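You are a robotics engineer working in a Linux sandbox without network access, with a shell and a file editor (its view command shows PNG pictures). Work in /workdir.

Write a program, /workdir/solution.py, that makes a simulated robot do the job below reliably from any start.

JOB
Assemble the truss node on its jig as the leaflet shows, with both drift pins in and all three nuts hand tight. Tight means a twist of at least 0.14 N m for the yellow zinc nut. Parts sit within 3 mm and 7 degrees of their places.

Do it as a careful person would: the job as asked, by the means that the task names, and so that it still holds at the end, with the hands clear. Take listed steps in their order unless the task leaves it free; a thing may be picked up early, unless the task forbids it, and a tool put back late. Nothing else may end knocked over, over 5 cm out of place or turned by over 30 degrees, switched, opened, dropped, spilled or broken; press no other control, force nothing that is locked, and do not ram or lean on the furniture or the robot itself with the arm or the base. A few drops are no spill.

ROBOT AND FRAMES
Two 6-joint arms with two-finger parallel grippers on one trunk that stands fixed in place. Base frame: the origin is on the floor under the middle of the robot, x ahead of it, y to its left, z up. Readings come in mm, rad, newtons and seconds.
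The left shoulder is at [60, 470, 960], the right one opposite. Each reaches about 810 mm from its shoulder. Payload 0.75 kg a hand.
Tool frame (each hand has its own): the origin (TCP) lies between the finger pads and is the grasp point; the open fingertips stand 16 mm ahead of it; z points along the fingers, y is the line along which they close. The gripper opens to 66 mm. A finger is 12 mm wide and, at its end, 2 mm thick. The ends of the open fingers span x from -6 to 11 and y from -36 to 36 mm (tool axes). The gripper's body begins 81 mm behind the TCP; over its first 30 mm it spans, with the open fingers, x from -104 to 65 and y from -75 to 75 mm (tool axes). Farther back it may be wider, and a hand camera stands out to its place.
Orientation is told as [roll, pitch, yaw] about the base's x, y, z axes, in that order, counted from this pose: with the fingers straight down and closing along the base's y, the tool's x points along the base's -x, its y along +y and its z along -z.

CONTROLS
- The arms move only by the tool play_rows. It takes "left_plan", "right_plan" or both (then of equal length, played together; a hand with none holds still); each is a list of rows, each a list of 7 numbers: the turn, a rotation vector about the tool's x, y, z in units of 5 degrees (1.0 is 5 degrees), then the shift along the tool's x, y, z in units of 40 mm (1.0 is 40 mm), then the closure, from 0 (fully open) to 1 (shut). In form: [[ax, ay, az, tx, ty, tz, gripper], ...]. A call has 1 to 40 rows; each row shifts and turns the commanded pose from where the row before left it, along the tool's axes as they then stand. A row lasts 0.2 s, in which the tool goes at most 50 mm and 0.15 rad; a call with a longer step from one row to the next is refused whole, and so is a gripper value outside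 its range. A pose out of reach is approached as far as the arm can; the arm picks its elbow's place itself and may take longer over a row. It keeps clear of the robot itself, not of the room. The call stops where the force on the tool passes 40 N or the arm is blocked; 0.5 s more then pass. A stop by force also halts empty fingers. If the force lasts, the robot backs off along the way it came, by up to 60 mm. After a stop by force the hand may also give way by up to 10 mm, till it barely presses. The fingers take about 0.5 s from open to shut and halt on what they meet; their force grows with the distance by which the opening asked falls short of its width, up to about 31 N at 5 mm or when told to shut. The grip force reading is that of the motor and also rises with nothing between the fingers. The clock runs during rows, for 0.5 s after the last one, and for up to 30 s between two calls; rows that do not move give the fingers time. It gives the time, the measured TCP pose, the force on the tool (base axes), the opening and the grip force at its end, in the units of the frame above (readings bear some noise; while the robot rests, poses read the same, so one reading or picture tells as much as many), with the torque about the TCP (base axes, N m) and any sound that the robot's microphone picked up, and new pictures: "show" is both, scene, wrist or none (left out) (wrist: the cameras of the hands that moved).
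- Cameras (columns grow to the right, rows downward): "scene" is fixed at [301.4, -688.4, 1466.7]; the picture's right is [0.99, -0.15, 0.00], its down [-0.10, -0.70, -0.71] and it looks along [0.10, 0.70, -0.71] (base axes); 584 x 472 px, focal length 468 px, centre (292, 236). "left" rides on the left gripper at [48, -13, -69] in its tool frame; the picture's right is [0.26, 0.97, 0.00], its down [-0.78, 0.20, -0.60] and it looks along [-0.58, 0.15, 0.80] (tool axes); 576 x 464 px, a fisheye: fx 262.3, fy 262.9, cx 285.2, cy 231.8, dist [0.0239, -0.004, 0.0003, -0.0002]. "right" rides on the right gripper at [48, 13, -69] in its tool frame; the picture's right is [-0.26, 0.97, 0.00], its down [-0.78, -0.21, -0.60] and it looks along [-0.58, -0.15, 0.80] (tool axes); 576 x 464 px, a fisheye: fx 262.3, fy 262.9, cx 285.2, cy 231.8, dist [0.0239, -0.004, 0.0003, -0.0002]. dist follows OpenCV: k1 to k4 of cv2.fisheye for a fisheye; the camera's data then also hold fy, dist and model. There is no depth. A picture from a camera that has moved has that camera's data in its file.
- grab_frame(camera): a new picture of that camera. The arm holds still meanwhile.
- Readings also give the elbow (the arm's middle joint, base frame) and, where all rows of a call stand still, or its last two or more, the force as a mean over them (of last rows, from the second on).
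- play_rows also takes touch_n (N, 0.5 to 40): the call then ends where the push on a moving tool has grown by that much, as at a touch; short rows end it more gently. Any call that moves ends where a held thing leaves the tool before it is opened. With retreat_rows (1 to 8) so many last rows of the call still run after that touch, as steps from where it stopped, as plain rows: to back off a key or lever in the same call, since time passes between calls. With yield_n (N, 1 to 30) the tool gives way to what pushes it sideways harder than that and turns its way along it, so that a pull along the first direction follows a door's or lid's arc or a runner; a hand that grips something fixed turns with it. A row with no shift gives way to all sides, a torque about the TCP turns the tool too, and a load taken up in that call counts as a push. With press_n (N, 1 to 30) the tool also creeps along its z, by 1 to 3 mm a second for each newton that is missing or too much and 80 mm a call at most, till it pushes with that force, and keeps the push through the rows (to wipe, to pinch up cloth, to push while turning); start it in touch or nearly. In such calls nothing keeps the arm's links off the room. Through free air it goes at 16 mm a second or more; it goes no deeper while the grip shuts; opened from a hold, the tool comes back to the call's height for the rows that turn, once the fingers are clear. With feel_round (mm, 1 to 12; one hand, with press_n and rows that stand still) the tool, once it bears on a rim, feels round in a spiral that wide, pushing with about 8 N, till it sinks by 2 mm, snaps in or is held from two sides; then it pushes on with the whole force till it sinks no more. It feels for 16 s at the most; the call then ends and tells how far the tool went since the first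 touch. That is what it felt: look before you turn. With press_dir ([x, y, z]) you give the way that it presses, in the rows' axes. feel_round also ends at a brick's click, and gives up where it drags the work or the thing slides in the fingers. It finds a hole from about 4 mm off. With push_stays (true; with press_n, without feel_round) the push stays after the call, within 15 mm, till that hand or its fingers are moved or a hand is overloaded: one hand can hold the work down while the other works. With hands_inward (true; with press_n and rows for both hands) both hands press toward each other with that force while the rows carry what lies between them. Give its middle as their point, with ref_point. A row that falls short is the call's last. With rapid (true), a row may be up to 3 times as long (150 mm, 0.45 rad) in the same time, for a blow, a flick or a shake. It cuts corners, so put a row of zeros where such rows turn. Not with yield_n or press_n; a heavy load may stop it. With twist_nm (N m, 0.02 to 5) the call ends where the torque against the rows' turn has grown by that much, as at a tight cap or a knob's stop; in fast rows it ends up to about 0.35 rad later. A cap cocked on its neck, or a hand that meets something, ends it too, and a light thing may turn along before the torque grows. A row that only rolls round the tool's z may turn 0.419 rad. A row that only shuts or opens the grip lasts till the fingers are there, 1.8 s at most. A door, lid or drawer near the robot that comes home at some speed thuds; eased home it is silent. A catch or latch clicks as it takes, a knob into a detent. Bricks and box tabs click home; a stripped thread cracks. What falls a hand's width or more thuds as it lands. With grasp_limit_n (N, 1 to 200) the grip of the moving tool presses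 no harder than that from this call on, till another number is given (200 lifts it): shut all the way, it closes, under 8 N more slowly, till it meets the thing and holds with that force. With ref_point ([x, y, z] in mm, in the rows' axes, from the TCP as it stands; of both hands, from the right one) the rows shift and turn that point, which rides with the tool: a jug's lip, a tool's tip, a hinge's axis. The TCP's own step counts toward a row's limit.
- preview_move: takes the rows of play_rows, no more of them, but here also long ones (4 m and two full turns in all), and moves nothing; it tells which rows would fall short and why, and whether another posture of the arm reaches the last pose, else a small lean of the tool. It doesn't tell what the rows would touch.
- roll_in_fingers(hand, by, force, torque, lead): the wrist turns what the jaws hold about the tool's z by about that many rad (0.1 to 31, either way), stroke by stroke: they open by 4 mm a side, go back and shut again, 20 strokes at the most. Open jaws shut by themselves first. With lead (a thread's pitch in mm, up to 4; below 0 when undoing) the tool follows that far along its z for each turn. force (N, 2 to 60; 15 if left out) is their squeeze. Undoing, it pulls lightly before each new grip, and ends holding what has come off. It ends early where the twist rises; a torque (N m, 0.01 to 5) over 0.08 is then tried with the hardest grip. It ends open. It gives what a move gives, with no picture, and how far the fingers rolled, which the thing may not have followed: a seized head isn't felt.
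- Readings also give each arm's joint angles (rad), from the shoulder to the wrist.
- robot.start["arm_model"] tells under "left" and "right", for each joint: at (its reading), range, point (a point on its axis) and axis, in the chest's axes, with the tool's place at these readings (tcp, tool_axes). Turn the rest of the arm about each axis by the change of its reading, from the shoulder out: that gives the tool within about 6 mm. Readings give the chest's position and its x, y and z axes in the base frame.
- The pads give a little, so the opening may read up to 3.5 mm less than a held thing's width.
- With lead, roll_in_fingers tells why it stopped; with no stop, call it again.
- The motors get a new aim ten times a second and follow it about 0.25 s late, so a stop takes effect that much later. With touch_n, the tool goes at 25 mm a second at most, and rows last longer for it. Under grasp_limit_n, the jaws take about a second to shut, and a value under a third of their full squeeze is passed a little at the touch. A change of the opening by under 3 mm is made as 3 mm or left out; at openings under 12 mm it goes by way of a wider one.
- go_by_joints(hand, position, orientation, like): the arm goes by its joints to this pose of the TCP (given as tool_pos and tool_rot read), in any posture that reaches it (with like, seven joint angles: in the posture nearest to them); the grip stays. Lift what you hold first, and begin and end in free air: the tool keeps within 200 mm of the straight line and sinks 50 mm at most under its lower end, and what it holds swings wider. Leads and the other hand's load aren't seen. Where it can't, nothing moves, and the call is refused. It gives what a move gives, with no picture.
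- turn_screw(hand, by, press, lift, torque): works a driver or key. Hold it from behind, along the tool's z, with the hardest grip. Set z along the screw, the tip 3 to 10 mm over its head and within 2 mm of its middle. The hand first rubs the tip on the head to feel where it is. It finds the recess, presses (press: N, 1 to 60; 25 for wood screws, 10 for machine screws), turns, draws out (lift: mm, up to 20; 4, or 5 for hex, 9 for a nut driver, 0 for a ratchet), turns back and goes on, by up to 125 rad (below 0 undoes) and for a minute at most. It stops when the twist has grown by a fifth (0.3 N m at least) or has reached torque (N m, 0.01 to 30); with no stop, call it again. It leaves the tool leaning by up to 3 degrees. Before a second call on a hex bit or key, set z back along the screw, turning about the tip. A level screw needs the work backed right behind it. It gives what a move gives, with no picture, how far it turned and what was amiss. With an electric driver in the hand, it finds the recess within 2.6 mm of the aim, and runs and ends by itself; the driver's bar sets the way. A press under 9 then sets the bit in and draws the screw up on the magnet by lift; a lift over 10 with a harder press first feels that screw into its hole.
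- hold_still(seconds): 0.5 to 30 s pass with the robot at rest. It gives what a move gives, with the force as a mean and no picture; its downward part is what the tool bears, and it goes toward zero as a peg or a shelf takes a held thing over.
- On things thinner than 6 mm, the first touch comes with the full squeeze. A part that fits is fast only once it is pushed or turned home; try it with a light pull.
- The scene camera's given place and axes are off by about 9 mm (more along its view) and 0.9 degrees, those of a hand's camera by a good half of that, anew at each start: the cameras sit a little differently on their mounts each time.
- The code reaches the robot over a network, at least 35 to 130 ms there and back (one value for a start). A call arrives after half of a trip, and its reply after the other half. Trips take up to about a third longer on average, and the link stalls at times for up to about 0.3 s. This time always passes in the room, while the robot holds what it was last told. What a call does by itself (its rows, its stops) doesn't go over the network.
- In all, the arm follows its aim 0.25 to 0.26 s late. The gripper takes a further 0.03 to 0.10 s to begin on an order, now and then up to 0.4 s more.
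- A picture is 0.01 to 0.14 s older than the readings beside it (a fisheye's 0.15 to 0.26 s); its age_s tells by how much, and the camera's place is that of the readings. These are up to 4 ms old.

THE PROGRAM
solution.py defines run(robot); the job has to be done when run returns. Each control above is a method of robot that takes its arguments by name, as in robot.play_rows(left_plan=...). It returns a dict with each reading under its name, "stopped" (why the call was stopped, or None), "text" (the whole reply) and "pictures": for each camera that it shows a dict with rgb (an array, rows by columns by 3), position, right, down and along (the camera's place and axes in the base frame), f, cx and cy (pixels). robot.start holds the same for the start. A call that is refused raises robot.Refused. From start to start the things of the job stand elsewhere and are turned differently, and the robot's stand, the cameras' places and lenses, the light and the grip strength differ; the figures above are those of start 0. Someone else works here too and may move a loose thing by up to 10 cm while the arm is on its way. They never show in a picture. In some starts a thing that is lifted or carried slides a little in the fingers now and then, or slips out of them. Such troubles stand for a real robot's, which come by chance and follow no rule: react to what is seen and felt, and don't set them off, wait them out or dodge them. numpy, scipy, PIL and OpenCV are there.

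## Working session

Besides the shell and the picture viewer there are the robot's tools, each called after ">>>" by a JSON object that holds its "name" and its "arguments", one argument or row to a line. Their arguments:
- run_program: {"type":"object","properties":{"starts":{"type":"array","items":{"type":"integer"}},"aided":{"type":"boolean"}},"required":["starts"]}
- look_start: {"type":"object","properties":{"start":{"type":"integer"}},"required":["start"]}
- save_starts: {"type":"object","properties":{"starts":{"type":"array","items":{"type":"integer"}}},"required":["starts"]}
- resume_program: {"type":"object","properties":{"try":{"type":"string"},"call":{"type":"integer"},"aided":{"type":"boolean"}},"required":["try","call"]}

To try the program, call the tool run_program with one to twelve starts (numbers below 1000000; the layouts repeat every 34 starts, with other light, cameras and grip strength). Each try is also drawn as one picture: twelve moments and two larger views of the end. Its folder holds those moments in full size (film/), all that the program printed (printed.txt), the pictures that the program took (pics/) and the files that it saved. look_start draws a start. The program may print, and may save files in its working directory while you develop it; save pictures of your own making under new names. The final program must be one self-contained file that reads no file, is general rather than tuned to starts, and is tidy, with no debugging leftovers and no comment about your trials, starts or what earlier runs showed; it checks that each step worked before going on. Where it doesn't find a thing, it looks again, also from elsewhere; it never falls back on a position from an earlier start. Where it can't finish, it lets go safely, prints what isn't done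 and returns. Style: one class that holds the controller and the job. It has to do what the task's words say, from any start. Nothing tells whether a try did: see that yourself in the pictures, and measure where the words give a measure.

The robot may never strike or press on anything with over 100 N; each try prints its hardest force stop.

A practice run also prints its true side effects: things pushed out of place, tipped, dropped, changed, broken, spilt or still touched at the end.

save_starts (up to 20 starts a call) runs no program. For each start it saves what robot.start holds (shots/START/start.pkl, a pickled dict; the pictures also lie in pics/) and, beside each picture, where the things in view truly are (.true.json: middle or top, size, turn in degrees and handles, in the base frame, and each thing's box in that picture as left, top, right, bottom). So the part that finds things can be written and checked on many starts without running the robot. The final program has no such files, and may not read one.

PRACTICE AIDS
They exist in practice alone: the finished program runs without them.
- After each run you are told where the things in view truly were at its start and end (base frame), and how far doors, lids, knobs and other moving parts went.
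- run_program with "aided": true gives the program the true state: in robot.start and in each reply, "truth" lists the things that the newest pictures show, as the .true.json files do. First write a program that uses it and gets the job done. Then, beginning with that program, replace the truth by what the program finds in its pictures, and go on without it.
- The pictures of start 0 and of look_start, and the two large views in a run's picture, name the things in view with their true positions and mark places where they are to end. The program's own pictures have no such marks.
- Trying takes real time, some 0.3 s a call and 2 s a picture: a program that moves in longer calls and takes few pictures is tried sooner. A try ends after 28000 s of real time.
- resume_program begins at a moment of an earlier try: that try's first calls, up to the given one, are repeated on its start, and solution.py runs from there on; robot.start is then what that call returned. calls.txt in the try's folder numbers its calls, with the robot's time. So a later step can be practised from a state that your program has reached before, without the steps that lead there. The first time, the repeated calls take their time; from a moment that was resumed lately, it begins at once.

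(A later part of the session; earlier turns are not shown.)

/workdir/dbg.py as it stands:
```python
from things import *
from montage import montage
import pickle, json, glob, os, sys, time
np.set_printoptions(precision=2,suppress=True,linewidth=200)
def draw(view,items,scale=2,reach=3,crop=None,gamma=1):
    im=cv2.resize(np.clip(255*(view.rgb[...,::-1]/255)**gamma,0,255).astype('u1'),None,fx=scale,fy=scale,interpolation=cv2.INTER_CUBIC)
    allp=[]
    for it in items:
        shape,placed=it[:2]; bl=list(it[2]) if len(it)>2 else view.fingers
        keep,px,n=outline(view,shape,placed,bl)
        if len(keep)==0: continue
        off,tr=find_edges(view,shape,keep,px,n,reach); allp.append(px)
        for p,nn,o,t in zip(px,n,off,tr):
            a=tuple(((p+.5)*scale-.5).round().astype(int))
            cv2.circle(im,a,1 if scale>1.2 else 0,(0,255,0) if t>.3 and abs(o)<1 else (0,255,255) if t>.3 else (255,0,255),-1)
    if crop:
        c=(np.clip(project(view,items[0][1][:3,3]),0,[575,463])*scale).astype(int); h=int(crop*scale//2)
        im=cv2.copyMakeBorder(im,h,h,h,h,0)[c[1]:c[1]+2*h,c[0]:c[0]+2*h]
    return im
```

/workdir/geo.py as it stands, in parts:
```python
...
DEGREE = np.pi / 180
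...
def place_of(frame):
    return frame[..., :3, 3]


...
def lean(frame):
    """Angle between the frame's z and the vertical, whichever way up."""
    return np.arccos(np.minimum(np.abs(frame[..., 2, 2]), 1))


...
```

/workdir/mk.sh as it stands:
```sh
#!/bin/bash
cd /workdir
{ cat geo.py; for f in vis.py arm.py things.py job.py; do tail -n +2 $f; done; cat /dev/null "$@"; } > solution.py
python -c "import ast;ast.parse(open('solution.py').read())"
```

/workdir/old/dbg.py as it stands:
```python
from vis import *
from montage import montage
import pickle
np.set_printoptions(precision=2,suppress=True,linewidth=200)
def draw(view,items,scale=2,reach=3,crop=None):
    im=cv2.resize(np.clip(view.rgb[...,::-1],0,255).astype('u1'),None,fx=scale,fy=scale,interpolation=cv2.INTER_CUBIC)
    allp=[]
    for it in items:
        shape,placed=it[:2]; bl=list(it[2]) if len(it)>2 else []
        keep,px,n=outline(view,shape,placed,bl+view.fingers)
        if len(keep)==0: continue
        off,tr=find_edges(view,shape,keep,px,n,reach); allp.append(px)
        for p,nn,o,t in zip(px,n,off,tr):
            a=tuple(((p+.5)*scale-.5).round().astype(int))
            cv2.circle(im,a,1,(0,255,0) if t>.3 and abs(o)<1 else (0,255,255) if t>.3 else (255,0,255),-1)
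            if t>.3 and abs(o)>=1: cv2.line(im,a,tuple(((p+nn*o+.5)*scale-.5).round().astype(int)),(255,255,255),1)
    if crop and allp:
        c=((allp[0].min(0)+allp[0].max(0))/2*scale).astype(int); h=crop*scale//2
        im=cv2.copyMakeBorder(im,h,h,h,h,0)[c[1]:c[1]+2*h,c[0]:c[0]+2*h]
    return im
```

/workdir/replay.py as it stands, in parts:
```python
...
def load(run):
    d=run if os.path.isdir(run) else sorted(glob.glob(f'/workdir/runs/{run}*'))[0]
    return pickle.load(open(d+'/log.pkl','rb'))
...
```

```bash
cd /workdir && sed -n 520,760p job.py
```

```text
                break

    def inspect(self, view, part, felt=False):
        """Measures a part in a close view of it; if it doesn't show, and hasn't been felt there, it is lost."""
        found = self.examine(part.kind, part.frame, [view], 4, 0.15, part)
        if found.share > 0.45 and found.count > 20:
            part.frame, part.doubt = found.frame, found.doubt
        elif not felt:
            self.forget(part)
            raise RuntimeError(f"the {part.kind.name} isn't where it was")

    def confirm(self, arm, part, doubt):
        """Looks whether a part is at the place where it was fitted, and else where it has got to."""
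        view, trial = self.look(arm), Record(**{**vars(part), 'doubt': doubt, 'source': part})
        fit = self.see(view, trial)
        if fit.share > 0.7 or (fit.share > 0.45 and 1.4 * fit.count
                               > self.examine(part.kind, part.frame, [view], 4, 0.15, part).count):
            part.frame = trial.frame
        else:
            self.inspect(view, part, felt=part.kind is NUT)

    # ------------------------------------------------------------ planning

    def reach_costs(self, arm, tools, mass):
        """The cost of the arm's posture, with this mass in the hand, at each pose of the tool and a little above it.

        Poses like those at which this step has gone wrong cost more, so that the next try is a different one.
        """
        out = np.full(tools.shape[:-2], np.inf)
        near = length(place_of(tools) - HAND * tools[..., :3, 2] - arm.shoulder) < 606
        tools = tools[near]
        joints = self.solve(arm, tools)
        room = stand_room(forward(arm, joints))
        costs = strain(joints) + 0.3 * np.minimum(strain(self.solve(arm, shift(z=30) @ tools)), 20)
        costs += np.where(room > 3, 3 * ramp(room, 25, 3) ** 2, np.inf)
        if mass > 0.1:
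            costs += 4 * np.maximum(shoulder_load(arm, joints, mass) - SHOULDER_LIMIT + 0.8, 0) ** 2
        for tool in arm.mishaps:
            costs += (length(tools[:, :2, 3] - tool[:2, 3]) < 25) * ramp(unlikeness(tools, tool), 0.6, 0)
        out[near] = costs
        return out

    def crowding(self, tools, widths, hulls):
        """The cost of what is near the hand as it comes down to each of these grips."""
        def room(points):
            return np.minimum(nearness(points, hulls, 6), points[..., 2] - TABLE).min(-1)

        wide = carry(tools, hand_points(widths + 2 * self.GAP))
        tips = carry(tools, hand_points(widths)[..., hand_points(0)[:, 2] > 10, :])
        touch = np.minimum(room(wide), room(tips))
        side = np.min([room(wide + (0, 0, rise)) for rise in (5, 14, 28)] + [room(tips + (0, 0, 5))], 0)
        costs = 0.5 * ramp(touch, 5, 0) + 3 * ramp(touch, 0, -1.5) + 4 * ramp(side, 4.5, -0.5) ** 2
        return np.where((touch > -1.5) & (side > -0.5), costs, np.inf)

    def holds(self, arm, kind, frames, grips, hulls=None, turn=0.0, near=None):
        """For each of the frames and each grip: the least cost among the part's twins, and that twin's pose.

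        turn: the grip must serve as well with the part turned this far clockwise. near: a tool pose to keep near.
        """
        seats = kind.twins[:, None] @ grips.frames
        rises = np.einsum('fi,tgij->ftgj', frames[:, 2, :3], seats[..., :3, :3])
        frame, twin, grip = able = np.nonzero((rises[..., 2] < -0.3) & (np.abs(rises[..., 1]) < 0.6))
        tools = frames[frame] @ seats[twin, grip]
        costs = self.reach_costs(arm, tools, kind.mass) + 2 * rises[able][:, 1] ** 2
        if turn:
            costs += self.reach_costs(arm, (frames @ rot_z(-turn))[frame] @ seats[twin, grip], kind.mass)
        if near is not None:
            costs += 2 * unlikeness(tools, near)
        if hulls is not None:
            within = np.isfinite(costs)
            costs[within] += self.crowding(tools[within], grips.widths[grip[within]], hulls)
        table = np.full(rises.shape[:3], np.inf)
        table[able] = costs
        return table.min(1), frames[:, None] @ kind.twins[table.argmin(1)]

    def grip_costs(self, kind, frames, hulls):
        """The cost of the best grip by either arm on a part at each of these poses."""
        costs = [self.holds(arm, kind, frames, kind.grips, hulls)[0] + kind.grips.costs for arm in self.arms]
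        return np.min(costs, (0, 2))

    def free_spots(self, kind, hulls):
        """The spots where a part of this kind has room to be put down, and their costs."""
        spots, costs = make_spots(kind)
        points = carry(self.jig.frame @ spots, kind.points)
        free = nearness(points + (0, 0, 14), hulls, 13).min(1) > 12
        free &= nearness(points, hulls[len(JIG.shape.hulls):], 20).min(1) > 19
        return self.jig.frame @ spots[free], costs[free]

    def plan(self, part, step, arms, near=None):
        """The cheapest next move of a part by one of these arms: to its step's place, or to a spot for a new grip.

        Without a step the part is only put aside. A held part that can go nowhere else goes back where it lay.
        """
        kind, hulls, grips = part.kind, self.obstacles(part), part.kind.grips
        if part.arm:
            # Fingertips that reach a little too deep only let the part go from that much higher.
            grips = make_grips([(inverse(part.frame) @ shift(z=-4), part.width, 0)])
        starts = [(np.zeros((1, 1)), part.frame[None, None]) if part.arm
                  else self.holds(arm, kind, part.frame[None], grips, hulls, near=near) for arm in arms]

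        def best_move(frames, step, extra):
            moves = []
            for arm, (costs, sources) in zip(arms, starts):
                onward, targets = self.holds(arm, kind, frames, grips, hulls, step.turn if step else 0)
                total = costs + grips.costs + onward + extra
                target, best = np.unravel_index(total.argmin(), total.shape)
                moves.append(Record(arm=arm, cost=total.min(), step=step, tool=sources[0, best] @ grips.frames[best],
                                    width=grips.widths[best], target=inverse(self.jig.frame) @ targets[target, best]))
            return min(moves, key=lambda move: move.cost)

        def cost_after(spots, hulls=None):
            return np.min([(self.holds(arm, kind, spots, kind.grips, hulls)[0] + costs).min(1)
                           for arm, costs in zip(self.arms, ends)], 0)

        best = best_move(self.jig.frame @ step.frames, step, step.costs) if step else Record(cost=np.inf)
        if best.cost < 3.5:
            return best
        spots, extras = self.free_spots(kind, hulls)
        extras += 2.5 if step else 2 * ramp(np.abs(spots[:, 1, 3]), 220, 60)
        ends = [kind.grips.costs] * 2
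        if step:
            ends = [(self.holds(arm, kind, self.jig.frame @ step.frames, kind.grips, hulls, step.turn)[0]
                     + step.costs).min(0) + kind.grips.costs for arm in self.arms]
        bounds = np.min([(self.holds(arm, kind, spots, grips)[0] + costs + grips.costs).min(1)
                         for arm, (costs, _) in zip(arms, starts)], 0) + cost_after(spots) + extras
        for index in np.argsort(bounds)[:40]:
            if bounds[index] + 0.3 < best.cost:
                move = best_move(spots[[index]], None, cost_after(spots[[index]], hulls)[0] + extras[index])
                best = move if move.cost < best.cost else best
        if part.arm and not np.isfinite(best.cost):
            return Record(arm=part.arm, cost=99, step=None, target=part.home)
        return best

    def pulls_at(self, part, point, hulls):
        """The ways to pull a part by this point: each shift, the pose in which it leaves the part, and its cost.

        A nut should stay clear of edges; one that leans or stands on its side falls flat if pushed along its hole.
        """
        kind, lever, shares = part.kind, point - place_of(part.frame), np.linspace(0, 1, 5)[:, None]
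        pulls = ring(np.vstack([circle(26, 16), circle(50, 16)]), 0)
        spins = np.cross(lever, pulls)[:, 2] / (lever @ lever + kind.half[0] ** 2 / 3)
        ways = pose(point + shares[..., None] * pulls, rot_z(shares * spins)[..., :3, :3]) @ shift(*-point) @ part.frame
        room, ends = nearness(carry(ways, kind.points) + (0, 0, 2), hulls, 2).min(-1), ways[-1]
        able = (room.min(0) > np.minimum(room[0], 1) - 1) & (place_of(inverse(self.jig.frame) @ ends)[:, 0] > -95)
        costs = length(pulls) / 50 + self.random.uniform(0, 0.8, len(pulls))
        costs += sum(2 * (length(pulls - earlier) < 15) for earlier in self.drags)
        if kind is NUT:
            bottom = carry(part.frame, kind.points)[:, 2].min()
            costs += 8 * (self.gaps(ring(place_of(ends)[:, :2], bottom - 7), part) > -3)
            if lean(part.frame) > 0.3:
                costs += 4 * (np.abs(unit(pulls) @ unit(part.frame[:3, 2] * (1, 1, 0))) < 0.75)
                ends = shift(*place_of(ends)[:, :2].T, bottom + kind.half[2])
        return pulls[able], ends[able], costs[able] + np.minimum(self.grip_costs(kind, ends[able], hulls), 15)

    def plan_drag(self, part):
        """The best way to drag a part that is hard to grip to where it is easier, or None if that isn't worth while.

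        The shut fingertips reach into a hole or press on the part's top; a leaning nut is pushed from behind its rim.
        """
        kind, hulls, best = part.kind, self.obstacles(part), None
        limit = self.grip_costs(kind, part.frame[None], hulls)[0] - 1 - len(self.drags)
        behind = 11 * (kind is NUT and lean(part.frame) > 0.3)
        for point in carry(part.frame, [(x, 0, 0) for x in kind.holes or [0]]) if limit > 5 else []:
            pulls, ends, after = self.pulls_at(part, point, hulls)
            column = point + np.outer(np.arange(0, 45, 0.5), (0, 0, 1))
            top = column[distance(carry(inverse(part.frame), column), kind.shape.hulls) < 0][-1]
            tips = shift(*np.moveaxis(top + np.array([-behind * unit(pulls), pulls]), -1, 0))
            tools = tips[:, :, None, None] @ rot_z(turns(24))[:, None] @ PRESSER.frames
            for arm in self.arms:
                costs = self.reach_costs(arm, tools, 0)
                within = np.isfinite(costs)
                costs[within] += self.crowding(tools[within], -2 * self.GAP, hulls)
                total = costs.max(0) + PRESSER.costs + after[:, None, None]
                if total.min(initial=np.inf) < limit:
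                    limit, (pull, yaw, tilt) = total.min(), np.unravel_index(total.argmin(), total.shape)
                    best = Record(arm=arm, tool=tools[0, pull, yaw, tilt], last=tools[1, pull, yaw, tilt],
                                  pull=pulls[pull], end=ends[pull])
        return best

    def plan_strokes(self, nut):
        """The arm and the grip that best turn a nut on its stud, the heading where a stroke begins, and its span."""
        headings, hulls, options = turns(72), self.obstacles(nut), []
        tools = shift(*place_of(nut.frame)) @ rot_z(headings)[:, None] @ SPANNER.frames
        for arm in self.arms:
            costs = self.reach_costs(arm, tools, 0) + SPANNER.costs + 0.2 * arm.parked
            within = np.isfinite(costs)
            costs[within] += self.crowding(tools[within], SPANNER.widths[0] + 4, hulls)
            for flats in range(1, 6):
                worst = np.max([np.roll(costs, back, 0) for back in range(12 * flats + 3)], 0) + 3 / flats
                first, grip = np.unravel_index(worst.argmin(), worst.shape)
                options.append(Record(cost=worst.min(), arm=arm, grip=SPANNER.frames[grip], first=headings[first],
                                      span=flats * FLAT))
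        return min(options, key=lambda option: option.cost)

    @staticmethod
    def feasible(move, part):
        if not np.isfinite(move.cost):
            raise RuntimeError(f'no way was found to handle the {part.kind.name}')
        return move

    # ------------------------------------------------------------ handling

    def hover(self, move, part):
        self.travel(move.arm, shift(z=self.HOVER) @ move.tool, WIDEST)
        self.inspect(self.look(move.arm), part)

    def close_in(self, arm, tool, opening):
        """Brings the hand down to just above this pose, and gives the place of the fingertips at it."""
        tips = carry(tool, [TIP])[0]
        self.go(arm, shift(z=24) @ tool, 10, opening=opening)
        self.settle(arm, shift(z=12) @ tool, tips, (1, 1, 3))
        return tips

    def free_up(self, part):
        """Drags a part out of a tight place, if a close look bears the need out; it has then to be found again."""
        for _ in range(2):
            drag, seen = self.plan_drag(part), place_of(part.frame)
            if not drag:
                return False
            self.hover(drag, part)
        arm, tools = drag.arm, shift(*place_of(part.frame) - seen) @ np.array([drag.tool, drag.last])
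        self.drags.append(drag.pull)
        self.close_in(arm, tools[0], 0)
        self.go(arm, shift(z=-9) @ tools[0], 4, free=False)
        self.follow(arm, self.solve(arm, shift(z=-9) @ tools[1]), 4, free=False)
        self.lift(arm, self.HOVER)
        part.frame = drag.end
        self.forget(part)
        return True

    def pick(self, part, step):
        """Looks at a part from just above, grips it and lifts it."""
        move = self.plan(part, step, self.arms)
        if not np.isfinite(move.cost):
            self.forget(part)
        for _ in range(3):
            arm, seen_from = self.feasible(move, part).arm, move.tool
            self.hover(move, part)
            move = self.feasible(self.plan(part, step, [arm], seen_from), part)
            change = to_twist(inverse(seen_from) @ move.tool)
            if length(change[:3]) < 15 and length(change[3:]) < 0.6:
```

```bash
cd /workdir && ls runs | tail -30 && (python tmp/s2.py 036_start133 033_start38 036_start165 036_start52 > tmp/a.txt 2>&1 & python tmp/s2.py 033_start131 033_start129 036_start130 036_start66 > tmp/b.txt 2>&1; wait; cat tmp/a.txt tmp/b.txt)
```

```text
031_start97
031_start99
032_start0
032_start1
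033_start129
033_start131
033_start132
033_start35
033_start36
033_start37
033_start38
033_start39
033_start43
033_start46
033_start47
033_start50
034_start131
035_start131
036_start101
036_start128
036_start130
036_start133
036_start165
036_start52
036_start55
036_start56
036_start57
036_start58
036_start59
036_start66
036_start133 16s 3 missing ['nut'] false [] weakest 212
033_start38 20s 3 missing [] false [] weakest 211
036_start165 28s 3 missing [] false [] weakest 230
036_start52 23s 3 missing [] false [] weakest 191
033_start131 22s 3 missing [] false [] weakest 224
033_start129 22s 3 missing [] false [] weakest 163
036_start130 26s 3 missing [] false [] weakest 279
036_start66 20s 3 missing [] false [] weakest 239
```

```bash
cd /workdir && cat tmp/s3.py; timeout 300 python tmp/s3.py 036_start133 nut 2>&1 | tail -20; ./mk.sh dev.py; cat dev.py
```

```text
import sys; sys.path.append('tmp')
from s2 import *
j,views=survey(sys.argv[1]); kind={k.name:k for k in KINDS}[sys.argv[2]]
j.parts=[p for p in j.parts if KINDS.index(p.kind)<KINDS.index(kind)]
for f,s in j.candidates(kind,views):
    free=j.is_free(kind,f); p=j.examine(kind,f,views,4,1.0)
    print(place_of(inverse(j.jig.frame)@f).round(),'%.2f'%s,free,'->',place_of(inverse(j.jig.frame)@p.frame).round(),'lean %.0f n %.0f share %.2f like %.2f'%(lean(p.frame)/DEGREE,p.count,p.share,j.likelihood(p)),j.is_free(kind,p.frame),np.array([evidence([v],kind,f[None])[0] for v in views]).round(1))
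[ 146. -465.    3.] 3.83 True -> [ 146. -464.    5.] lean 0 n 173 share 0.65 like 1.00 True [0.  0.  0.  0.  0.9 0.9 1.  1. ]
[ 146. -463.    4.] 3.65 True -> [ 146. -464.    5.] lean 0 n 172 share 0.64 like 1.00 True [0.  0.  0.  0.  0.8 0.9 0.9 0.9]
[ 147. -465.    1.] 3.65 True -> [ 146. -465.    4.] lean 0 n 172 share 0.65 like 1.00 True [0.  0.  0.  0.  0.8 0.9 1.  1. ]
[ 144. -463.    7.] 3.61 True -> [ 145. -464.    7.] lean 0 n 149 share 0.56 like 1.00 True [0.  0.  0.  0.  0.9 0.8 1.  0.9]
[ -31. -255.    6.] 2.00 True -> [ -31. -255.    5.] lean 0 n 136 share 0.77 like 1.00 True [0. 0. 0. 0. 1. 0. 0. 1.]
[ -33. -251.   11.] 1.71 True -> [ -31. -255.    7.] lean 0 n 139 share 0.78 like 1.00 True [0.  0.  0.  0.  1.  0.  0.  0.7]
[115.  11.  13.] 0.80 True -> [115.  11.  14.] lean 0 n 37 share 0.64 like 1.00 True [-0.2  0.7  0.   0.  -0.2  0.   0.   0.1]


import pickle, time, traceback, io, glob
RESUME = None
SHARED = {k: globals()[k] for k in ('JIG', 'LEAFLET', 'HOLDER', 'REST', 'TUBE', 'PIN', 'WASHER', 'NUT', 'LONG_BRACE', 'SHORT_BRACE')}
class Saver(pickle.Pickler):
    def persistent_id(s, o): return next((k for k, v in SHARED.items() if v is o), None) if type(o) is Record else None
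class Loader(pickle.Unpickler):
    def persistent_load(s, k): return SHARED[k]
class Logged:
    def __init__(s, robot):
        s.r = robot; s.start = robot.start; s.Refused = robot.Refused; s.job = None
        s.log = [dict(name='start', k={}, o=s.strip(robot.start))]
    def strip(s, o):
        o = dict(o)
        o['pictures'] = {c: {**{k: v for k, v in p.items() if k != 'rgb'}, 'png': cv2.imencode('.png', p['rgb'], [16, 1])[1].tobytes()} for c, p in (o.get('pictures') or {}).items()}
        return o
    def note(s, what, **k): s.log.append(dict(name='note', what=what, **k))
    def __getattr__(s, name):
        def call(**k):
            j = s.job
            state = {a.name: dict(aim=a.aim, drift=a.drift, offsets=a.offsets.copy(), held=a.held.kind.name if a.held else None) for a in j.arms} if j else None
            stack = [f.name for f in traceback.extract_stack()[:-1] if f.filename == __file__] if '__file__' in globals() else [f.name for f in traceback.extract_stack()[-9:-1]]
            try: o = getattr(s.r, name)(**k)
            except Exception as e:
                s.log.append(dict(name='refused', k=k, e=str(e))); raise
            s.log.append(dict(name=name, k=k, o=s.strip(o), state=state, stack=stack, cpu=time.process_time()))
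            return o
        return call
def run(robot):
    r = Logged(robot)
    try:
        r.job = Job(r)
        if RESUME: r.job.restore(*RESUME)
        r.job.run()
    except Exception:
        print(traceback.format_exc()[-900:])
    finally:
        pickle.dump(r.log, open('log.pkl', 'wb'))
class Job(TrussJob):
    def note(s, what, **k): s.robot.note(what, **k)
    def match(s, view, kind, guess, doubt, blockers):
        s.fit = super().match(view, kind, guess, doubt, blockers)
        return s.fit
    def examine(s, *a, **k):
        s.trial = super().examine(*a, **k); return s.trial
    def snap(s, arm):
        v = super().snap(arm); v.index = sum(e['name'] != 'note' for e in getattr(s.robot, 'log', [0])) - 1; s.lastview = v; return v
    def look(s, arm):
        before = s.tool(arm); v = super().look(arm); d = to_twist(inverse(before) @ s.tool(arm))
        s.note('jig', view=v.index, arm=arm.name, share=s.fit.share, count=s.fit.count, placed=s.fit.placed, change=d, camera=arm.camera, frame=v.frame, jig=s.jig.frame)
        return v
    def see_held(s, arm):
        before = arm.held.frame; super().see_held(arm); v = s.lastview; f = s.fit
        s.note('held', view=v.index, kind=arm.held.kind.name, share=f.share, count=f.count, placed=inverse(arm.camera) @ arm.held.frame, change=to_twist(arm.held.frame @ inverse(before)), width=arm.width, frame=arm.held.frame)
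    def confirm(s, arm, part, doubt):
        before = part.frame; super().confirm(arm, part, doubt); v = s.lastview
        s.note('inspect', view=v.index, kind=part.kind.name, share=s.fit.share, count=s.fit.count, placed=inverse(v.frame) @ part.frame, change=place_of(part.frame) - place_of(before), frame=part.frame, onjig=inverse(s.jig.frame) @ part.frame, confirm=True)
    def proof_twist(s, arm, axis):
        t = super().proof_twist(arm, axis); s.note('proof', twist=round(t, 2), width=arm.width); print('twist', round(t, 2)); return t
    def plan_strokes(s, nut):
        m = super().plan_strokes(nut); s.note('strokes', arm=m.arm.name, cost=round(m.cost, 2), tilt=round(lean(m.grip) / DEGREE), span=round(m.span / DEGREE)); return m
    def enter(s, move):
        r = super().enter(move); s.note('enter', ok=bool(r), misses=move.step.misses); return r
    def recover(s):
        s.note('mishap'); super().recover()
    def inspect(s, view, part, felt=False):
        before = part.frame
        try: super().inspect(view, part, felt)
        finally:
            v = s.lastview; t = s.trial
            s.note('inspect', view=v.index, kind=part.kind.name, share=t.share, count=t.count, placed=inverse(v.frame) @ t.frame, change=place_of(t.frame) - place_of(before), frame=t.frame, onjig=inverse(s.jig.frame) @ t.frame)
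    def go(s, arm, tool, *a, **k):
        super().go(arm, tool, *a, **k)
        s.note('go', by=traceback.extract_stack()[-2].name, miss=s.miss(arm, tool, carry(tool, [TIP])[0]), turn=to_twist(inverse(tool) @ s.tool(arm))[3:], z=tool[2, 3])
    def follow(s, arm, way, *a, **k):
        q0 = arm.joints; r = super().follow(arm, way, *a, **k)
        s.note('follow', arm=arm.name, q0=q0, way=np.atleast_2d(way), q=arm.joints, aim=arm.aim, drift=arm.drift, load=arm.load, by=traceback.extract_stack()[-2].name, free=k.get('free', True), direct=k.get('direct')); return r
    def plan(s, part, step, arms, near=None):
        t = time.process_time(); m = super().plan(part, step, arms, near)
        if not hasattr(m, 'tool'): s.note('noplan', kind=part.kind.name); return m
        s.note('plan', kind=part.kind.name, held=bool(part.arm), arm=m.arm.name, cost=m.cost, step=m.step.name if m.step else None, target=m.target, tool=m.tool, took=time.process_time() - t)
        return m
    def find_parts(s, views, kinds):
        super().find_parts(views, kinds)
        s.note('parts', parts=[(p.kind.name, p.frame, p.share) for p in s.parts], jig=s.jig.frame)
    base = 0
    def calls(s): return s.base + sum(e['name'] not in ('note', 'refused') for e in s.robot.log) - 1
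    def checkpoint(s, label):
        b = io.BytesIO(); Saver(b).dump({k: v for k, v in vars(s).items() if k not in ('robot', 'lastview', 'base', 'fit', 'trial') and not callable(v)})
        s.note('checkpoint', label=label, call=s.calls(), state=b.getvalue())
    def restore(s, run, call):
        log = pickle.load(open(glob.glob(f'/workdir/runs/{run}*/log.pkl')[0], 'rb'))
        e = next(e for e in log if e.get('what') == 'checkpoint' and e['call'] == call)
        fresh = s.arms; vars(s).update(Loader(io.BytesIO(e['state'])).load()); s.base = call
        for a, f in zip(s.arms, fresh): vars(a).update({**vars(f), **vars(a)})
        if not isinstance(s.drags, list): s.drags = []
        for st in s.steps: st.tries = min(st.tries, 1)
    def attempt(s, step):
        s.checkpoint(step.name); return super().attempt(step)
    def plan_drag(s, part):
        t = time.process_time(); m = super().plan_drag(part)
        if m: s.note('drag', kind=part.kind.name, arm=m.arm.name, pull=m.pull.round(), toolz=m.tool[:3, 2].round(2), took=round(time.process_time() - t, 1))
        return m
    def free_up(s, part):
        r = super().free_up(part)
        if r: print('dragged', part.kind.name)
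        return r
```

>>> {"name": "run_program", "arguments": {
  "starts": [199,201,197,198,233,235]
}}

```text
start 199: the program ran to its end; ended at 1491 s after 719 calls; force stops 0; side effects: none; picture: runs/037_start199/film.png
truly, at the start (base frame, mm): long flat brace middle [470.0, 423.0, 765.0], turned -109.0 degrees; short flat brace middle [551.0, 395.0, 765.0], turned -109.0 degrees; tube strut middle [604.0, 227.0, 757.0], turned -142.0 degrees; drift pin middle [578.0, -235.0, 792.0], turned -90.0 degrees; drift pin middle [578.0, -315.0, 792.0], turned -90.0 degrees; large washer middle [493.0, -216.0, 759.0], turned -90.0 degrees; large washer middle [493.0, -274.0, 759.0], turned -90.0 degrees; large washer middle [493.0, -332.0, 759.0], turned -90.0 degrees; yellow zinc nut middle [584.0, 15.0, 757.0], turned 38.0 degrees; yellow zinc nut middle [657.0, -129.0, 745.0], turned -1.0 degrees; yellow zinc nut middle [447.0, -128.0, 757.0], turned 121.0 degrees; fixings holder middle [496.0, -274.0, 760.0], turned -90.0 degrees
truly, at the end (base frame, mm): long flat brace middle [473.0, 143.0, 780.0], turned -136.0 degrees; short flat brace middle [462.0, -73.0, 780.0], turned 135.0 degrees; tube strut middle [495.0, 30.0, 780.0], turned -90.0 degrees; drift pin middle [519.0, 189.0, 795.0], turned 131.0 degrees; drift pin middle [497.0, -109.0, 795.0], turned -57.0 degrees; large washer middle [435.0, 31.0, 785.0], turned -97.0 degrees; large washer middle [427.0, 98.0, 785.0], turned -97.0 degrees; large washer middle [427.0, -37.0, 785.0], turned -102.0 degrees; yellow zinc nut middle [427.0, -37.0, 792.0], turned 36.0 degrees; yellow zinc nut middle [427.0, 97.0, 792.0], turned 47.0 degrees; yellow zinc nut middle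 [435.0, 30.0, 792.0], turned 167.0 degrees; brace rest middle [551.0, 395.0, 750.0], turned -109.0 degrees; fixings holder middle [496.0, -274.0, 760.0], turned -90.0 degrees
dragged nut
dragged nut
dragged nut
dragged nut
twist 0.06
twist 0.49
twist 0.42
dragged nut
twist 0.44
The truss node is assembled.

start 201: the program ran to its end; ended at 1783 s after 786 calls; force stops 0; side effects: none; picture: runs/037_start201/film.png
truly, at the start (base frame, mm): long flat brace middle [360.0, 355.0, 765.0], turned -88.0 degrees; short flat brace middle [445.0, 359.0, 765.0], turned -88.0 degrees; tube strut middle [555.0, 459.0, 765.0], turned 174.0 degrees; drift pin middle [665.0, -217.0, 792.0], turned -79.0 degrees; drift pin middle [680.0, -296.0, 792.0], turned -79.0 degrees; large washer middle [578.0, -215.0, 759.0], turned -79.0 degrees; large washer middle [589.0, -272.0, 759.0], turned -79.0 degrees; large washer middle [600.0, -329.0, 759.0], turned -79.0 degrees; yellow zinc nut middle [379.0, -224.0, 745.0], turned -164.0 degrees; yellow zinc nut middle [524.0, 42.0, 757.0], turned -172.0 degrees; yellow zinc nut middle [555.0, -433.0, 745.0], turned -76.0 degrees
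truly, at the end (base frame, mm): long flat brace middle [523.0, 142.0, 780.0], turned -135.0 degrees; short flat brace middle [513.0, -73.0, 780.0], turned -45.0 degrees; tube strut middle [545.0, 29.0, 780.0], turned -90.0 degrees; drift pin middle [569.0, 189.0, 794.0], turned -102.0 degrees; drift pin middle [549.0, -108.0, 795.0], turned -67.0 degrees; large washer middle [486.0, 31.0, 785.0], turned -113.0 degrees; large washer middle [478.0, 97.0, 785.0], turned -101.0 degrees; large washer middle [478.0, -37.0, 785.0], turned -105.0 degrees; yellow zinc nut middle [477.0, 97.0, 792.0], turned -47.0 degrees; yellow zinc nut middle [485.0, 30.0, 792.0], turned -169.0 degrees; yellow zinc nut middle [477.0, -37.0, 792.0], turned -45.0 degrees; brace rest middle [445.0, 359.0, 750.0], turned -88.0 degrees; fixings holder middle [592.0, -272.0, 760.0], turned -79.0 degrees
dragged nut
the drift pin isn't where it was
the drift pin isn't where it was
twist 0.45
the nut isn't where it was
twist 0.5
twist 0.42
The truss node is assembled.

start 197: the program ran to its end; ended at 1591 s after 736 calls; force stops 0; side effects: none; picture: runs/037_start197/film.png
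truly, at the start (base frame, mm): long flat brace middle [436.0, 438.0, 765.0], turned -88.0 degrees; short flat brace middle [521.0, 441.0, 765.0], turned -88.0 degrees; tube strut middle [696.0, 399.0, 759.0], turned 119.0 degrees; drift pin middle [528.0, -205.0, 792.0], turned -94.0 degrees; drift pin middle [522.0, -285.0, 792.0], turned -94.0 degrees; large washer middle [445.0, -181.0, 759.0], turned -94.0 degrees; large washer middle [440.0, -239.0, 759.0], turned -94.0 degrees; large washer middle [436.0, -296.0, 759.0], turned -94.0 degrees; yellow zinc nut middle [321.0, -114.0, 750.0], turned -86.0 degrees; yellow zinc nut middle [638.0, -270.0, 745.0], turned 177.0 degrees; yellow zinc nut middle [500.0, -379.0, 745.0], turned -127.0 degrees; fixings holder middle [443.0, -239.0, 760.0], turned -94.0 degrees; brace rest middle [521.0, 441.0, 750.0], turned -88.0 degrees
truly, at the end (base frame, mm): long flat brace middle [473.0, 193.0, 780.0], turned 45.0 degrees; short flat brace middle [463.0, -23.0, 780.0], turned 135.0 degrees; tube strut middle [496.0, 79.0, 780.0], turned -90.0 degrees; drift pin middle [498.0, -58.0, 794.0], turned -78.0 degrees; large washer middle [435.0, 79.0, 785.0], turned -170.0 degrees; large washer middle [428.0, 13.0, 785.0], turned -159.0 degrees; yellow zinc nut middle [427.0, 147.0, 792.0], turned -95.0 degrees; yellow zinc nut middle [435.0, 80.0, 792.0], turned -129.0 degrees; yellow zinc nut middle [427.0, 13.0, 792.0], turned -75.0 degrees; brace rest middle [521.0, 441.0, 750.0], turned -88.0 degrees; fixings holder middle [443.0, -239.0, 760.0], turned -94.0 degrees
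twist 0.46
twist 0.41
twist 0.47
The truss node is assembled.

start 198: the program ran to its end; ended at 1637 s after 722 calls; force stops 0; side effects: none; picture: runs/037_start198/film.png
truly, at the start (base frame, mm): long flat brace middle [407.0, 247.0, 765.0], turned -90.0 degrees; short flat brace middle [492.0, 247.0, 765.0], turned -90.0 degrees; tube strut middle [513.0, 98.0, 757.0], turned 84.0 degrees; drift pin middle [618.0, -430.0, 792.0], turned -110.0 degrees; drift pin middle [591.0, -505.0, 792.0], turned -110.0 degrees; large washer middle [544.0, -385.0, 759.0], turned -110.0 degrees; large washer middle [524.0, -439.0, 759.0], turned -110.0 degrees; large washer middle [505.0, -494.0, 759.0], turned -110.0 degrees; yellow zinc nut middle [658.0, -172.0, 745.0], turned 51.0 degrees; yellow zinc nut middle [645.0, -287.0, 745.0], turned 14.0 degrees; yellow zinc nut middle [313.0, -206.0, 749.0], turned 74.0 degrees; brace rest middle [492.0, 247.0, 750.0], turned -90.0 degrees; fixings holder middle [527.0, -440.0, 760.0], turned -110.0 degrees
truly, at the end (base frame, mm): long flat brace middle [474.0, -6.0, 780.0], turned -135.0 degrees; short flat brace middle [463.0, -222.0, 780.0], turned 135.0 degrees; tube strut middle [496.0, -120.0, 780.0], turned -91.0 degrees; drift pin middle [520.0, 40.0, 795.0], turned -12.0 degrees; drift pin middle [499.0, -257.0, 795.0], turned -72.0 degrees; large washer middle [435.0, -119.0, 785.0], turned -101.0 degrees; large washer middle [428.0, -53.0, 785.0], turned -112.0 degrees; large washer middle [428.0, -187.0, 785.0], turned -114.0 degrees; yellow zinc nut middle [427.0, -53.0, 792.0], turned 88.0 degrees; yellow zinc nut middle [435.0, -120.0, 792.0], turned 72.0 degrees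; yellow zinc nut middle [427.0, -187.0, 792.0], turned -84.0 degrees; fixings holder middle [527.0, -440.0, 760.0], turned -110.0 degrees; brace rest middle [492.0, 247.0, 750.0], turned -90.0 degrees
the tube strut didn't go on
twist 0.49
twist 0.37
dragged nut
dragged nut
dragged nut
dragged nut
dragged nut
dragged nut
twist 0.39
The truss node is assembled.

start 233: the program ran to its end; ended at 1676 s after 806 calls; force stops 0; side effects: none; picture: runs/037_start233/film.png
truly, at the start (base frame, mm): long flat brace middle [470.0, 423.0, 765.0], turned -109.0 degrees; short flat brace middle [551.0, 395.0, 765.0], turned -109.0 degrees; tube strut middle [604.0, 227.0, 757.0], turned -142.0 degrees; drift pin middle [578.0, -235.0, 792.0], turned -90.0 degrees; drift pin middle [578.0, -315.0, 792.0], turned -90.0 degrees; large washer middle [493.0, -216.0, 759.0], turned -90.0 degrees; large washer middle [493.0, -274.0, 759.0], turned -90.0 degrees; large washer middle [493.0, -332.0, 759.0], turned -90.0 degrees; yellow zinc nut middle [584.0, 15.0, 757.0], turned 38.0 degrees; yellow zinc nut middle [657.0, -129.0, 745.0], turned -1.0 degrees; yellow zinc nut middle [447.0, -128.0, 757.0], turned 121.0 degrees
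truly, at the end (base frame, mm): long flat brace middle [473.0, 143.0, 780.0], turned -135.0 degrees; short flat brace middle [463.0, -73.0, 780.0], turned 135.0 degrees; tube strut middle [494.0, 29.0, 780.0], turned -90.0 degrees; drift pin middle [519.0, 189.0, 794.0], turned 123.0 degrees; drift pin middle [499.0, -108.0, 795.0], turned -59.0 degrees; large washer middle [436.0, 31.0, 785.0], turned -100.0 degrees; large washer middle [428.0, 98.0, 785.0], turned -98.0 degrees; large washer middle [428.0, -37.0, 785.0], turned -113.0 degrees; yellow zinc nut middle [435.0, 30.0, 792.0], turned 12.0 degrees; yellow zinc nut middle [427.0, -37.0, 792.0], turned 36.0 degrees; yellow zinc nut middle [427.0, 97.0, 792.0], turned 120.0 degrees; brace rest middle [551.0, 395.0, 750.0], turned -109.0 degrees; fixings holder middle [496.0, -274.0, 760.0], turned -90.0 degrees
dragged nut
dragged nut
dragged nut
dragged nut
no way was found to handle the nut
dragged nut
no way was found to handle the nut
dragged nut
twist 0.35
twist 0.35
twist 0.05
twist 0.36
The truss node is assembled.

start 235: the program ran to its end; ended at 1783 s after 781 calls; force stops 0; side effects: none; picture: runs/037_start235/film.png
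truly, at the start (base frame, mm): long flat brace middle [360.0, 355.0, 765.0], turned -88.0 degrees; short flat brace middle [445.0, 359.0, 765.0], turned -88.0 degrees; tube strut middle [555.0, 459.0, 765.0], turned 174.0 degrees; drift pin middle [665.0, -217.0, 792.0], turned -79.0 degrees; drift pin middle [680.0, -296.0, 792.0], turned -79.0 degrees; large washer middle [578.0, -215.0, 759.0], turned -79.0 degrees; large washer middle [589.0, -272.0, 759.0], turned -79.0 degrees; large washer middle [600.0, -329.0, 759.0], turned -79.0 degrees; yellow zinc nut middle [379.0, -224.0, 745.0], turned -164.0 degrees; yellow zinc nut middle [524.0, 42.0, 757.0], turned -172.0 degrees; yellow zinc nut middle [555.0, -433.0, 745.0], turned -76.0 degrees; brace rest middle [445.0, 359.0, 750.0], turned -88.0 degrees
truly, at the end (base frame, mm): long flat brace middle [524.0, 143.0, 780.0], turned -135.0 degrees; short flat brace middle [513.0, -73.0, 780.0], turned -44.0 degrees; tube strut middle [546.0, 29.0, 780.0], turned -90.0 degrees; drift pin middle [570.0, 188.0, 795.0], turned -116.0 degrees; drift pin middle [549.0, -107.0, 795.0], turned -75.0 degrees; large washer middle [485.0, 30.0, 785.0], turned -113.0 degrees; large washer middle [478.0, -37.0, 785.0], turned -23.0 degrees; large washer middle [478.0, 97.0, 785.0], turned -98.0 degrees; yellow zinc nut middle [477.0, 97.0, 792.0], turned -113.0 degrees; yellow zinc nut middle [485.0, 30.0, 792.0], turned -112.0 degrees; yellow zinc nut middle [477.0, -37.0, 792.0], turned -44.0 degrees; brace rest middle [445.0, 359.0, 750.0], turned -88.0 degrees; fixings holder middle [591.0, -272.0, 760.0], turned -79.0 degrees
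dragged nut
dragged nut
the right arm was stopped in row 16 (right hand): the held thing left the tool; the commanded pose is now the measured one
the nut isn't where it was
twist 0.27
twist 0.42
twist 0.41
The truss node is assembled.
```

View /workdir/runs/037_start197/film.png

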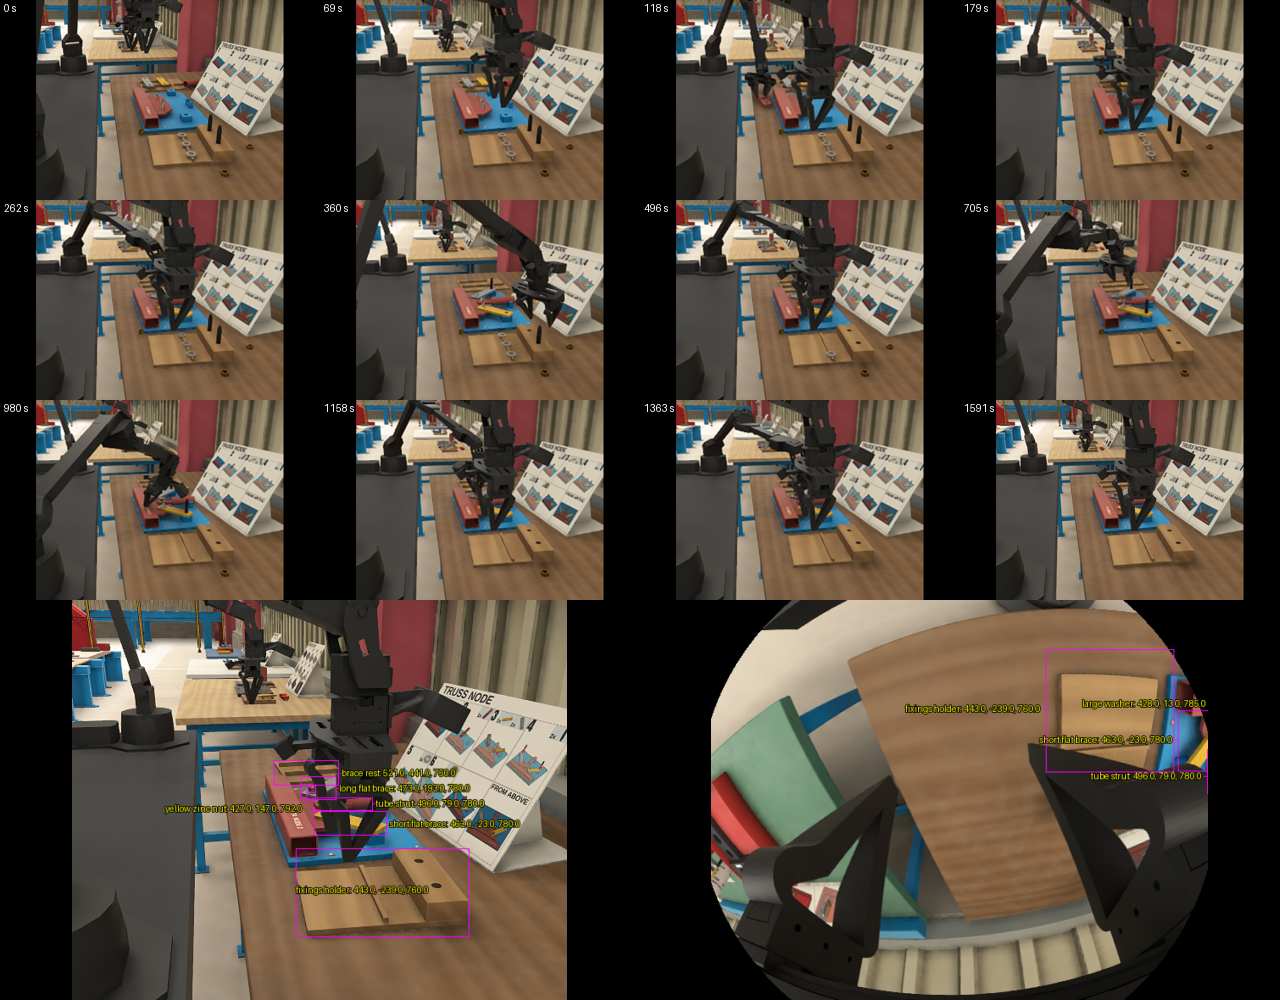

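```bash
cd /workdir && cat show.py | head -60; python - <<'E'
from replay import *
for run in ['037_start198','037_start233','037_start199']:
    log=load(run); n=-1
    print(run)
    for e in log:
        if e['name']!='note': n+=1; continue
        if e['what']=='drag': print('  ',n,'drag',e['arm'],e['pull'],e['toolz'],e['took'])
        if e['what']=='inspect' and e['kind']=='nut' and not e.get('confirm'): print('  ',n,'insp',place_of(e['onjig']).round(),'lean %.0f'%(lean(e['frame'])/DEGREE),'%.2f'%e['share'])
        if e['what']=='checkpoint' and 'nut' in e['label']: print(n,e['label'])
E
```

```text
from replay import *
def show(run, first=0, last=999):
    log=load(run); i=-1
    for e in log:
        if e['name']!='note': i+=1
        if not first<=i<=last: continue
        if e['name']=='note':
            w=e['what']
            if w=='jig': print(f"   jig v{e['view']} share {e['share']:.2f} n {e['count']:.0f} change {e['change'][:3]} {e['change'][3:]/DEGREE}")
            elif w=='held': print(f"   held {e['kind']} v{e['view']} share {e['share']:.2f} n {e['count']:.0f} change {e['change'][:3]} {e['change'][3:]/DEGREE} w {e['width']}")
            elif w=='inspect': print(f"   inspect {e['kind']} v{e['view']} share {e['share']:.2f} n {e['count']:.0f} change {e['change']} at {e['frame'][:3,3]} onjig {e['onjig'][:3,3]} yaw {heading(e['onjig'])/DEGREE:.1f} lean {lean(e['onjig'])/DEGREE:.1f}")
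            elif w=='go' and '-q' in sys.argv: pass
            elif w=='go': print(f"   go {e['by']} miss {e['miss']} turn {e['turn']/DEGREE} z {e['z']:.1f}")
            elif w=='plan': print(f"   plan {e['kind']} held {e['held']} {e['arm']} cost {e['cost']:.2f} -> {e['step']} {e['target'][:3,3]} toolz {e['tool'][:3,2]} took {e['took']:.1f}")
            elif w=='parts': print('   parts', [(k,f[:3,3].round().tolist(),round(s,2)) for k,f,s in e['parts']])
            elif w=='follow': pass
            elif w=='checkpoint': print('==',e['label'],'call',e['call'],'index',i)
            else: print('  ',w,{k:v for k,v in e.items() if k not in('name','what')})
        elif e['name']=='refused': print(i,'refused',e['e'][:200])
        elif e['name']!='start' and ('-v' in sys.argv or e['o'].get('stopped')):
            o=e['o']; h=next((h for h in('left','right') if h+'_plan' in e['k']),e['k'].get('hand'))
            if h: print(i,e['name'],'/'.join(e['stack'][-4:]),len(e['k'].get(h+'_plan',[])),'t',o['t'],h,o[h+'_tool_pos'],'w',o[h+'_width'],'F',o[h+'_contact_force'],o['stopped'] or '')
if __name__=='__main__':
    a=[x for x in sys.argv[1:] if x[0]!='-']; show(a[0],*map(int,a[1:]))
037_start198
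334 middle nut
   337 insp [ 284. -167.    5.] lean 0 0.83
365 middle nut
422 left nut
   425 insp [297. -52.   5.] lean 0 0.85
451 left nut
508 right nut
   508 drag right [-18.  18.   0.] [ 0.09 -0.   -1.  ] 9.0
   511 insp [-47. -86.   9.] lean 89 0.59
   511 drag right [-18.  18.   0.] [-0.  0. -1.] 8.0
   514 insp [-47. -86.   9.] lean 88 0.58
521 right nut
   527 drag right [-26.   0.   0.] [ 0.  0. -1.] 9.5
   530 insp [-56. -66.   8.] lean 88 0.86
   530 drag right [-26.   0.   0.] [ 0.  0. -1.] 9.0
   533 insp [-56. -66.   9.] lean 89 0.74
538 right nut
   544 drag right [ 24. -10.   0.] [-0.09  0.   -1.  ] 7.2
   547 insp [-93. -60.   9.] lean 90 0.63
   547 drag right [ 24. -10.   0.] [-0.09  0.   -1.  ] 7.3
   550 insp [-93. -60.  10.] lean 90 0.63
555 right nut
   561 drag right [-35.  35.   0.] [ 0.  0. -1.] 7.8
   564 insp [-58. -75.  10.] lean 89 0.54
   564 drag right [ 10. -24.   0.] [ 0.  0. -1.] 8.5
   567 insp [-58. -75.   8.] lean 89 0.90
572 right nut
   578 drag right [ 0. 26.  0.] [-0.  0. -1.] 9.5
   581 insp [-37. -86.  10.] lean 89 0.89
   581 drag right [ 0. 26.  0.] [-0.  0. -1.] 9.5
   584 insp [-37. -86.  11.] lean 89 0.88
591 right nut
   597 drag right [ 0. 50.  0.] [-0.  0. -1.] 9.5
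   600 insp [-37. -50.  10.] lean 88 0.81
   600 drag right [ 0. 50.  0.] [-0.  0. -1.] 9.7
   603 insp [-38. -49.  10.] lean 90 0.78
608 right nut
   619 insp [-37.  13.  10.] lean 88 0.80
634 right nut
   639 insp [ -1. 129.  57.] lean 2 0.89
661 right nut
037_start233
   28 drag left [-19. -46.   0.] [ 0.45 -0.45 -0.77] 0.8
   33 insp [223. -14.  18.] lean 0 0.80
   33 drag left [-19. -46.   0.] [ 0.45 -0.45 -0.77] 0.7
   36 insp [223. -14.  18.] lean 0 0.76
   49 drag left [19. 46.  0.] [ 0.56 -0.32 -0.77] 0.5
   54 insp [232. -22.  13.] lean 44 0.63
   54 drag left [19. 46.  0.] [ 0.56 -0.32 -0.77] 0.5
   57 insp [231. -21.  14.] lean 45 0.65
   68 drag right [ 19. -46.   0.] [ 0.41  0.71 -0.57] 0.5
   73 insp [234. -23.  11.] lean 42 0.71
   73 drag right [ 19. -46.   0.] [ 0.38  0.66 -0.64] 0.5
   76 insp [233. -23.  11.] lean 48 0.78
   87 drag left [ 0. 50.  0.] [ 0.5  -0.5  -0.71] 0.3
   92 insp [237. -22.   6.] lean 0 0.78
   92 drag left [10. 24.  0.] [ 0.45 -0.45 -0.77] 0.4
   95 insp [237. -21.   6.] lean 0 0.77
   111 insp [241.  -4.   7.] lean 0 0.85
   112 drag left [ 0. 50.  0.] [ 0.45 -0.45 -0.77] 0.4
   115 insp [242.  -4.   6.] lean 0 0.82
   115 drag left [ 0. 50.  0.] [ 0.45 -0.45 -0.77] 0.4
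   118 insp [242.  -3.   6.] lean 0 0.83
   132 insp [242.  -1.   6.] lean 0 0.80
   133 drag left [ 0. 50.  0.] [ 0.32 -0.56 -0.77] 0.4
   136 insp [243.   0.   6.] lean 0 0.87
   136 drag left [19. 46.  0.] [ 0.45 -0.45 -0.77] 0.4
   139 insp [242.   0.   6.] lean 0 0.84
   155 insp [242.   1.   6.] lean 0 0.82
420 middle nut
   425 insp [  0. 150.  58.] lean 0 0.84
451 middle nut
537 left nut
   542 insp [  87. -159.   18.] lean 0 0.87
570 left nut
663 right nut
   668 insp [ 297. -159.    5.] lean 0 0.89
698 right nut
037_start199
   28 drag left [-19. -46.   0.] [ 0.45 -0.45 -0.77] 0.7
   33 insp [224. -14.  17.] lean 0 0.81
   33 drag left [-19. -46.   0.] [ 0.45 -0.45 -0.77] 0.8
   36 insp [223. -14.  18.] lean 0 0.82
   51 drag left [19. 46.  0.] [ 0.56 -0.32 -0.77] 0.5
   56 insp [234. -22.  10.] lean 44 0.90
   56 drag left [19. 46.  0.] [ 0.56 -0.32 -0.77] 0.5
   59 insp [233. -22.  11.] lean 45 0.76
   70 drag right [ 19. -46.   0.] [ 0.38  0.66 -0.64] 0.5
   75 insp [233. -23.  11.] lean 45 0.80
   75 drag right [ 19. -46.   0.] [ 0.38  0.66 -0.64] 0.5
   78 insp [232. -23.  10.] lean 48 0.79
   89 drag right [ 18. -18.   0.] [ 0.5   0.5  -0.71] 0.3
   92 insp [237. -31.   6.] lean 0 0.76
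   92 drag right [ 18. -18.   0.] [ 0.5   0.5  -0.71] 0.4
   95 insp [237. -32.   6.] lean 0 0.74
374 middle nut
   377 insp [  87. -158.   17.] lean 0 0.74
401 middle nut
484 left nut
   489 insp [ 297. -160.    5.] lean 0 0.90
521 left nut
588 right nut
   588 drag right [ -0. -50.   0.] [ 0.61  0.35 -0.71] 0.6
   593 insp [251. -43.   5.] lean 0 0.87
   593 drag right [ -0. -50.   0.] [ 0.61  0.35 -0.71] 0.5
   596 insp [251. -43.   5.] lean 0 0.85
601 right nut
   610 insp [251. -75.   5.] lean 0 0.81
630 right nut
```

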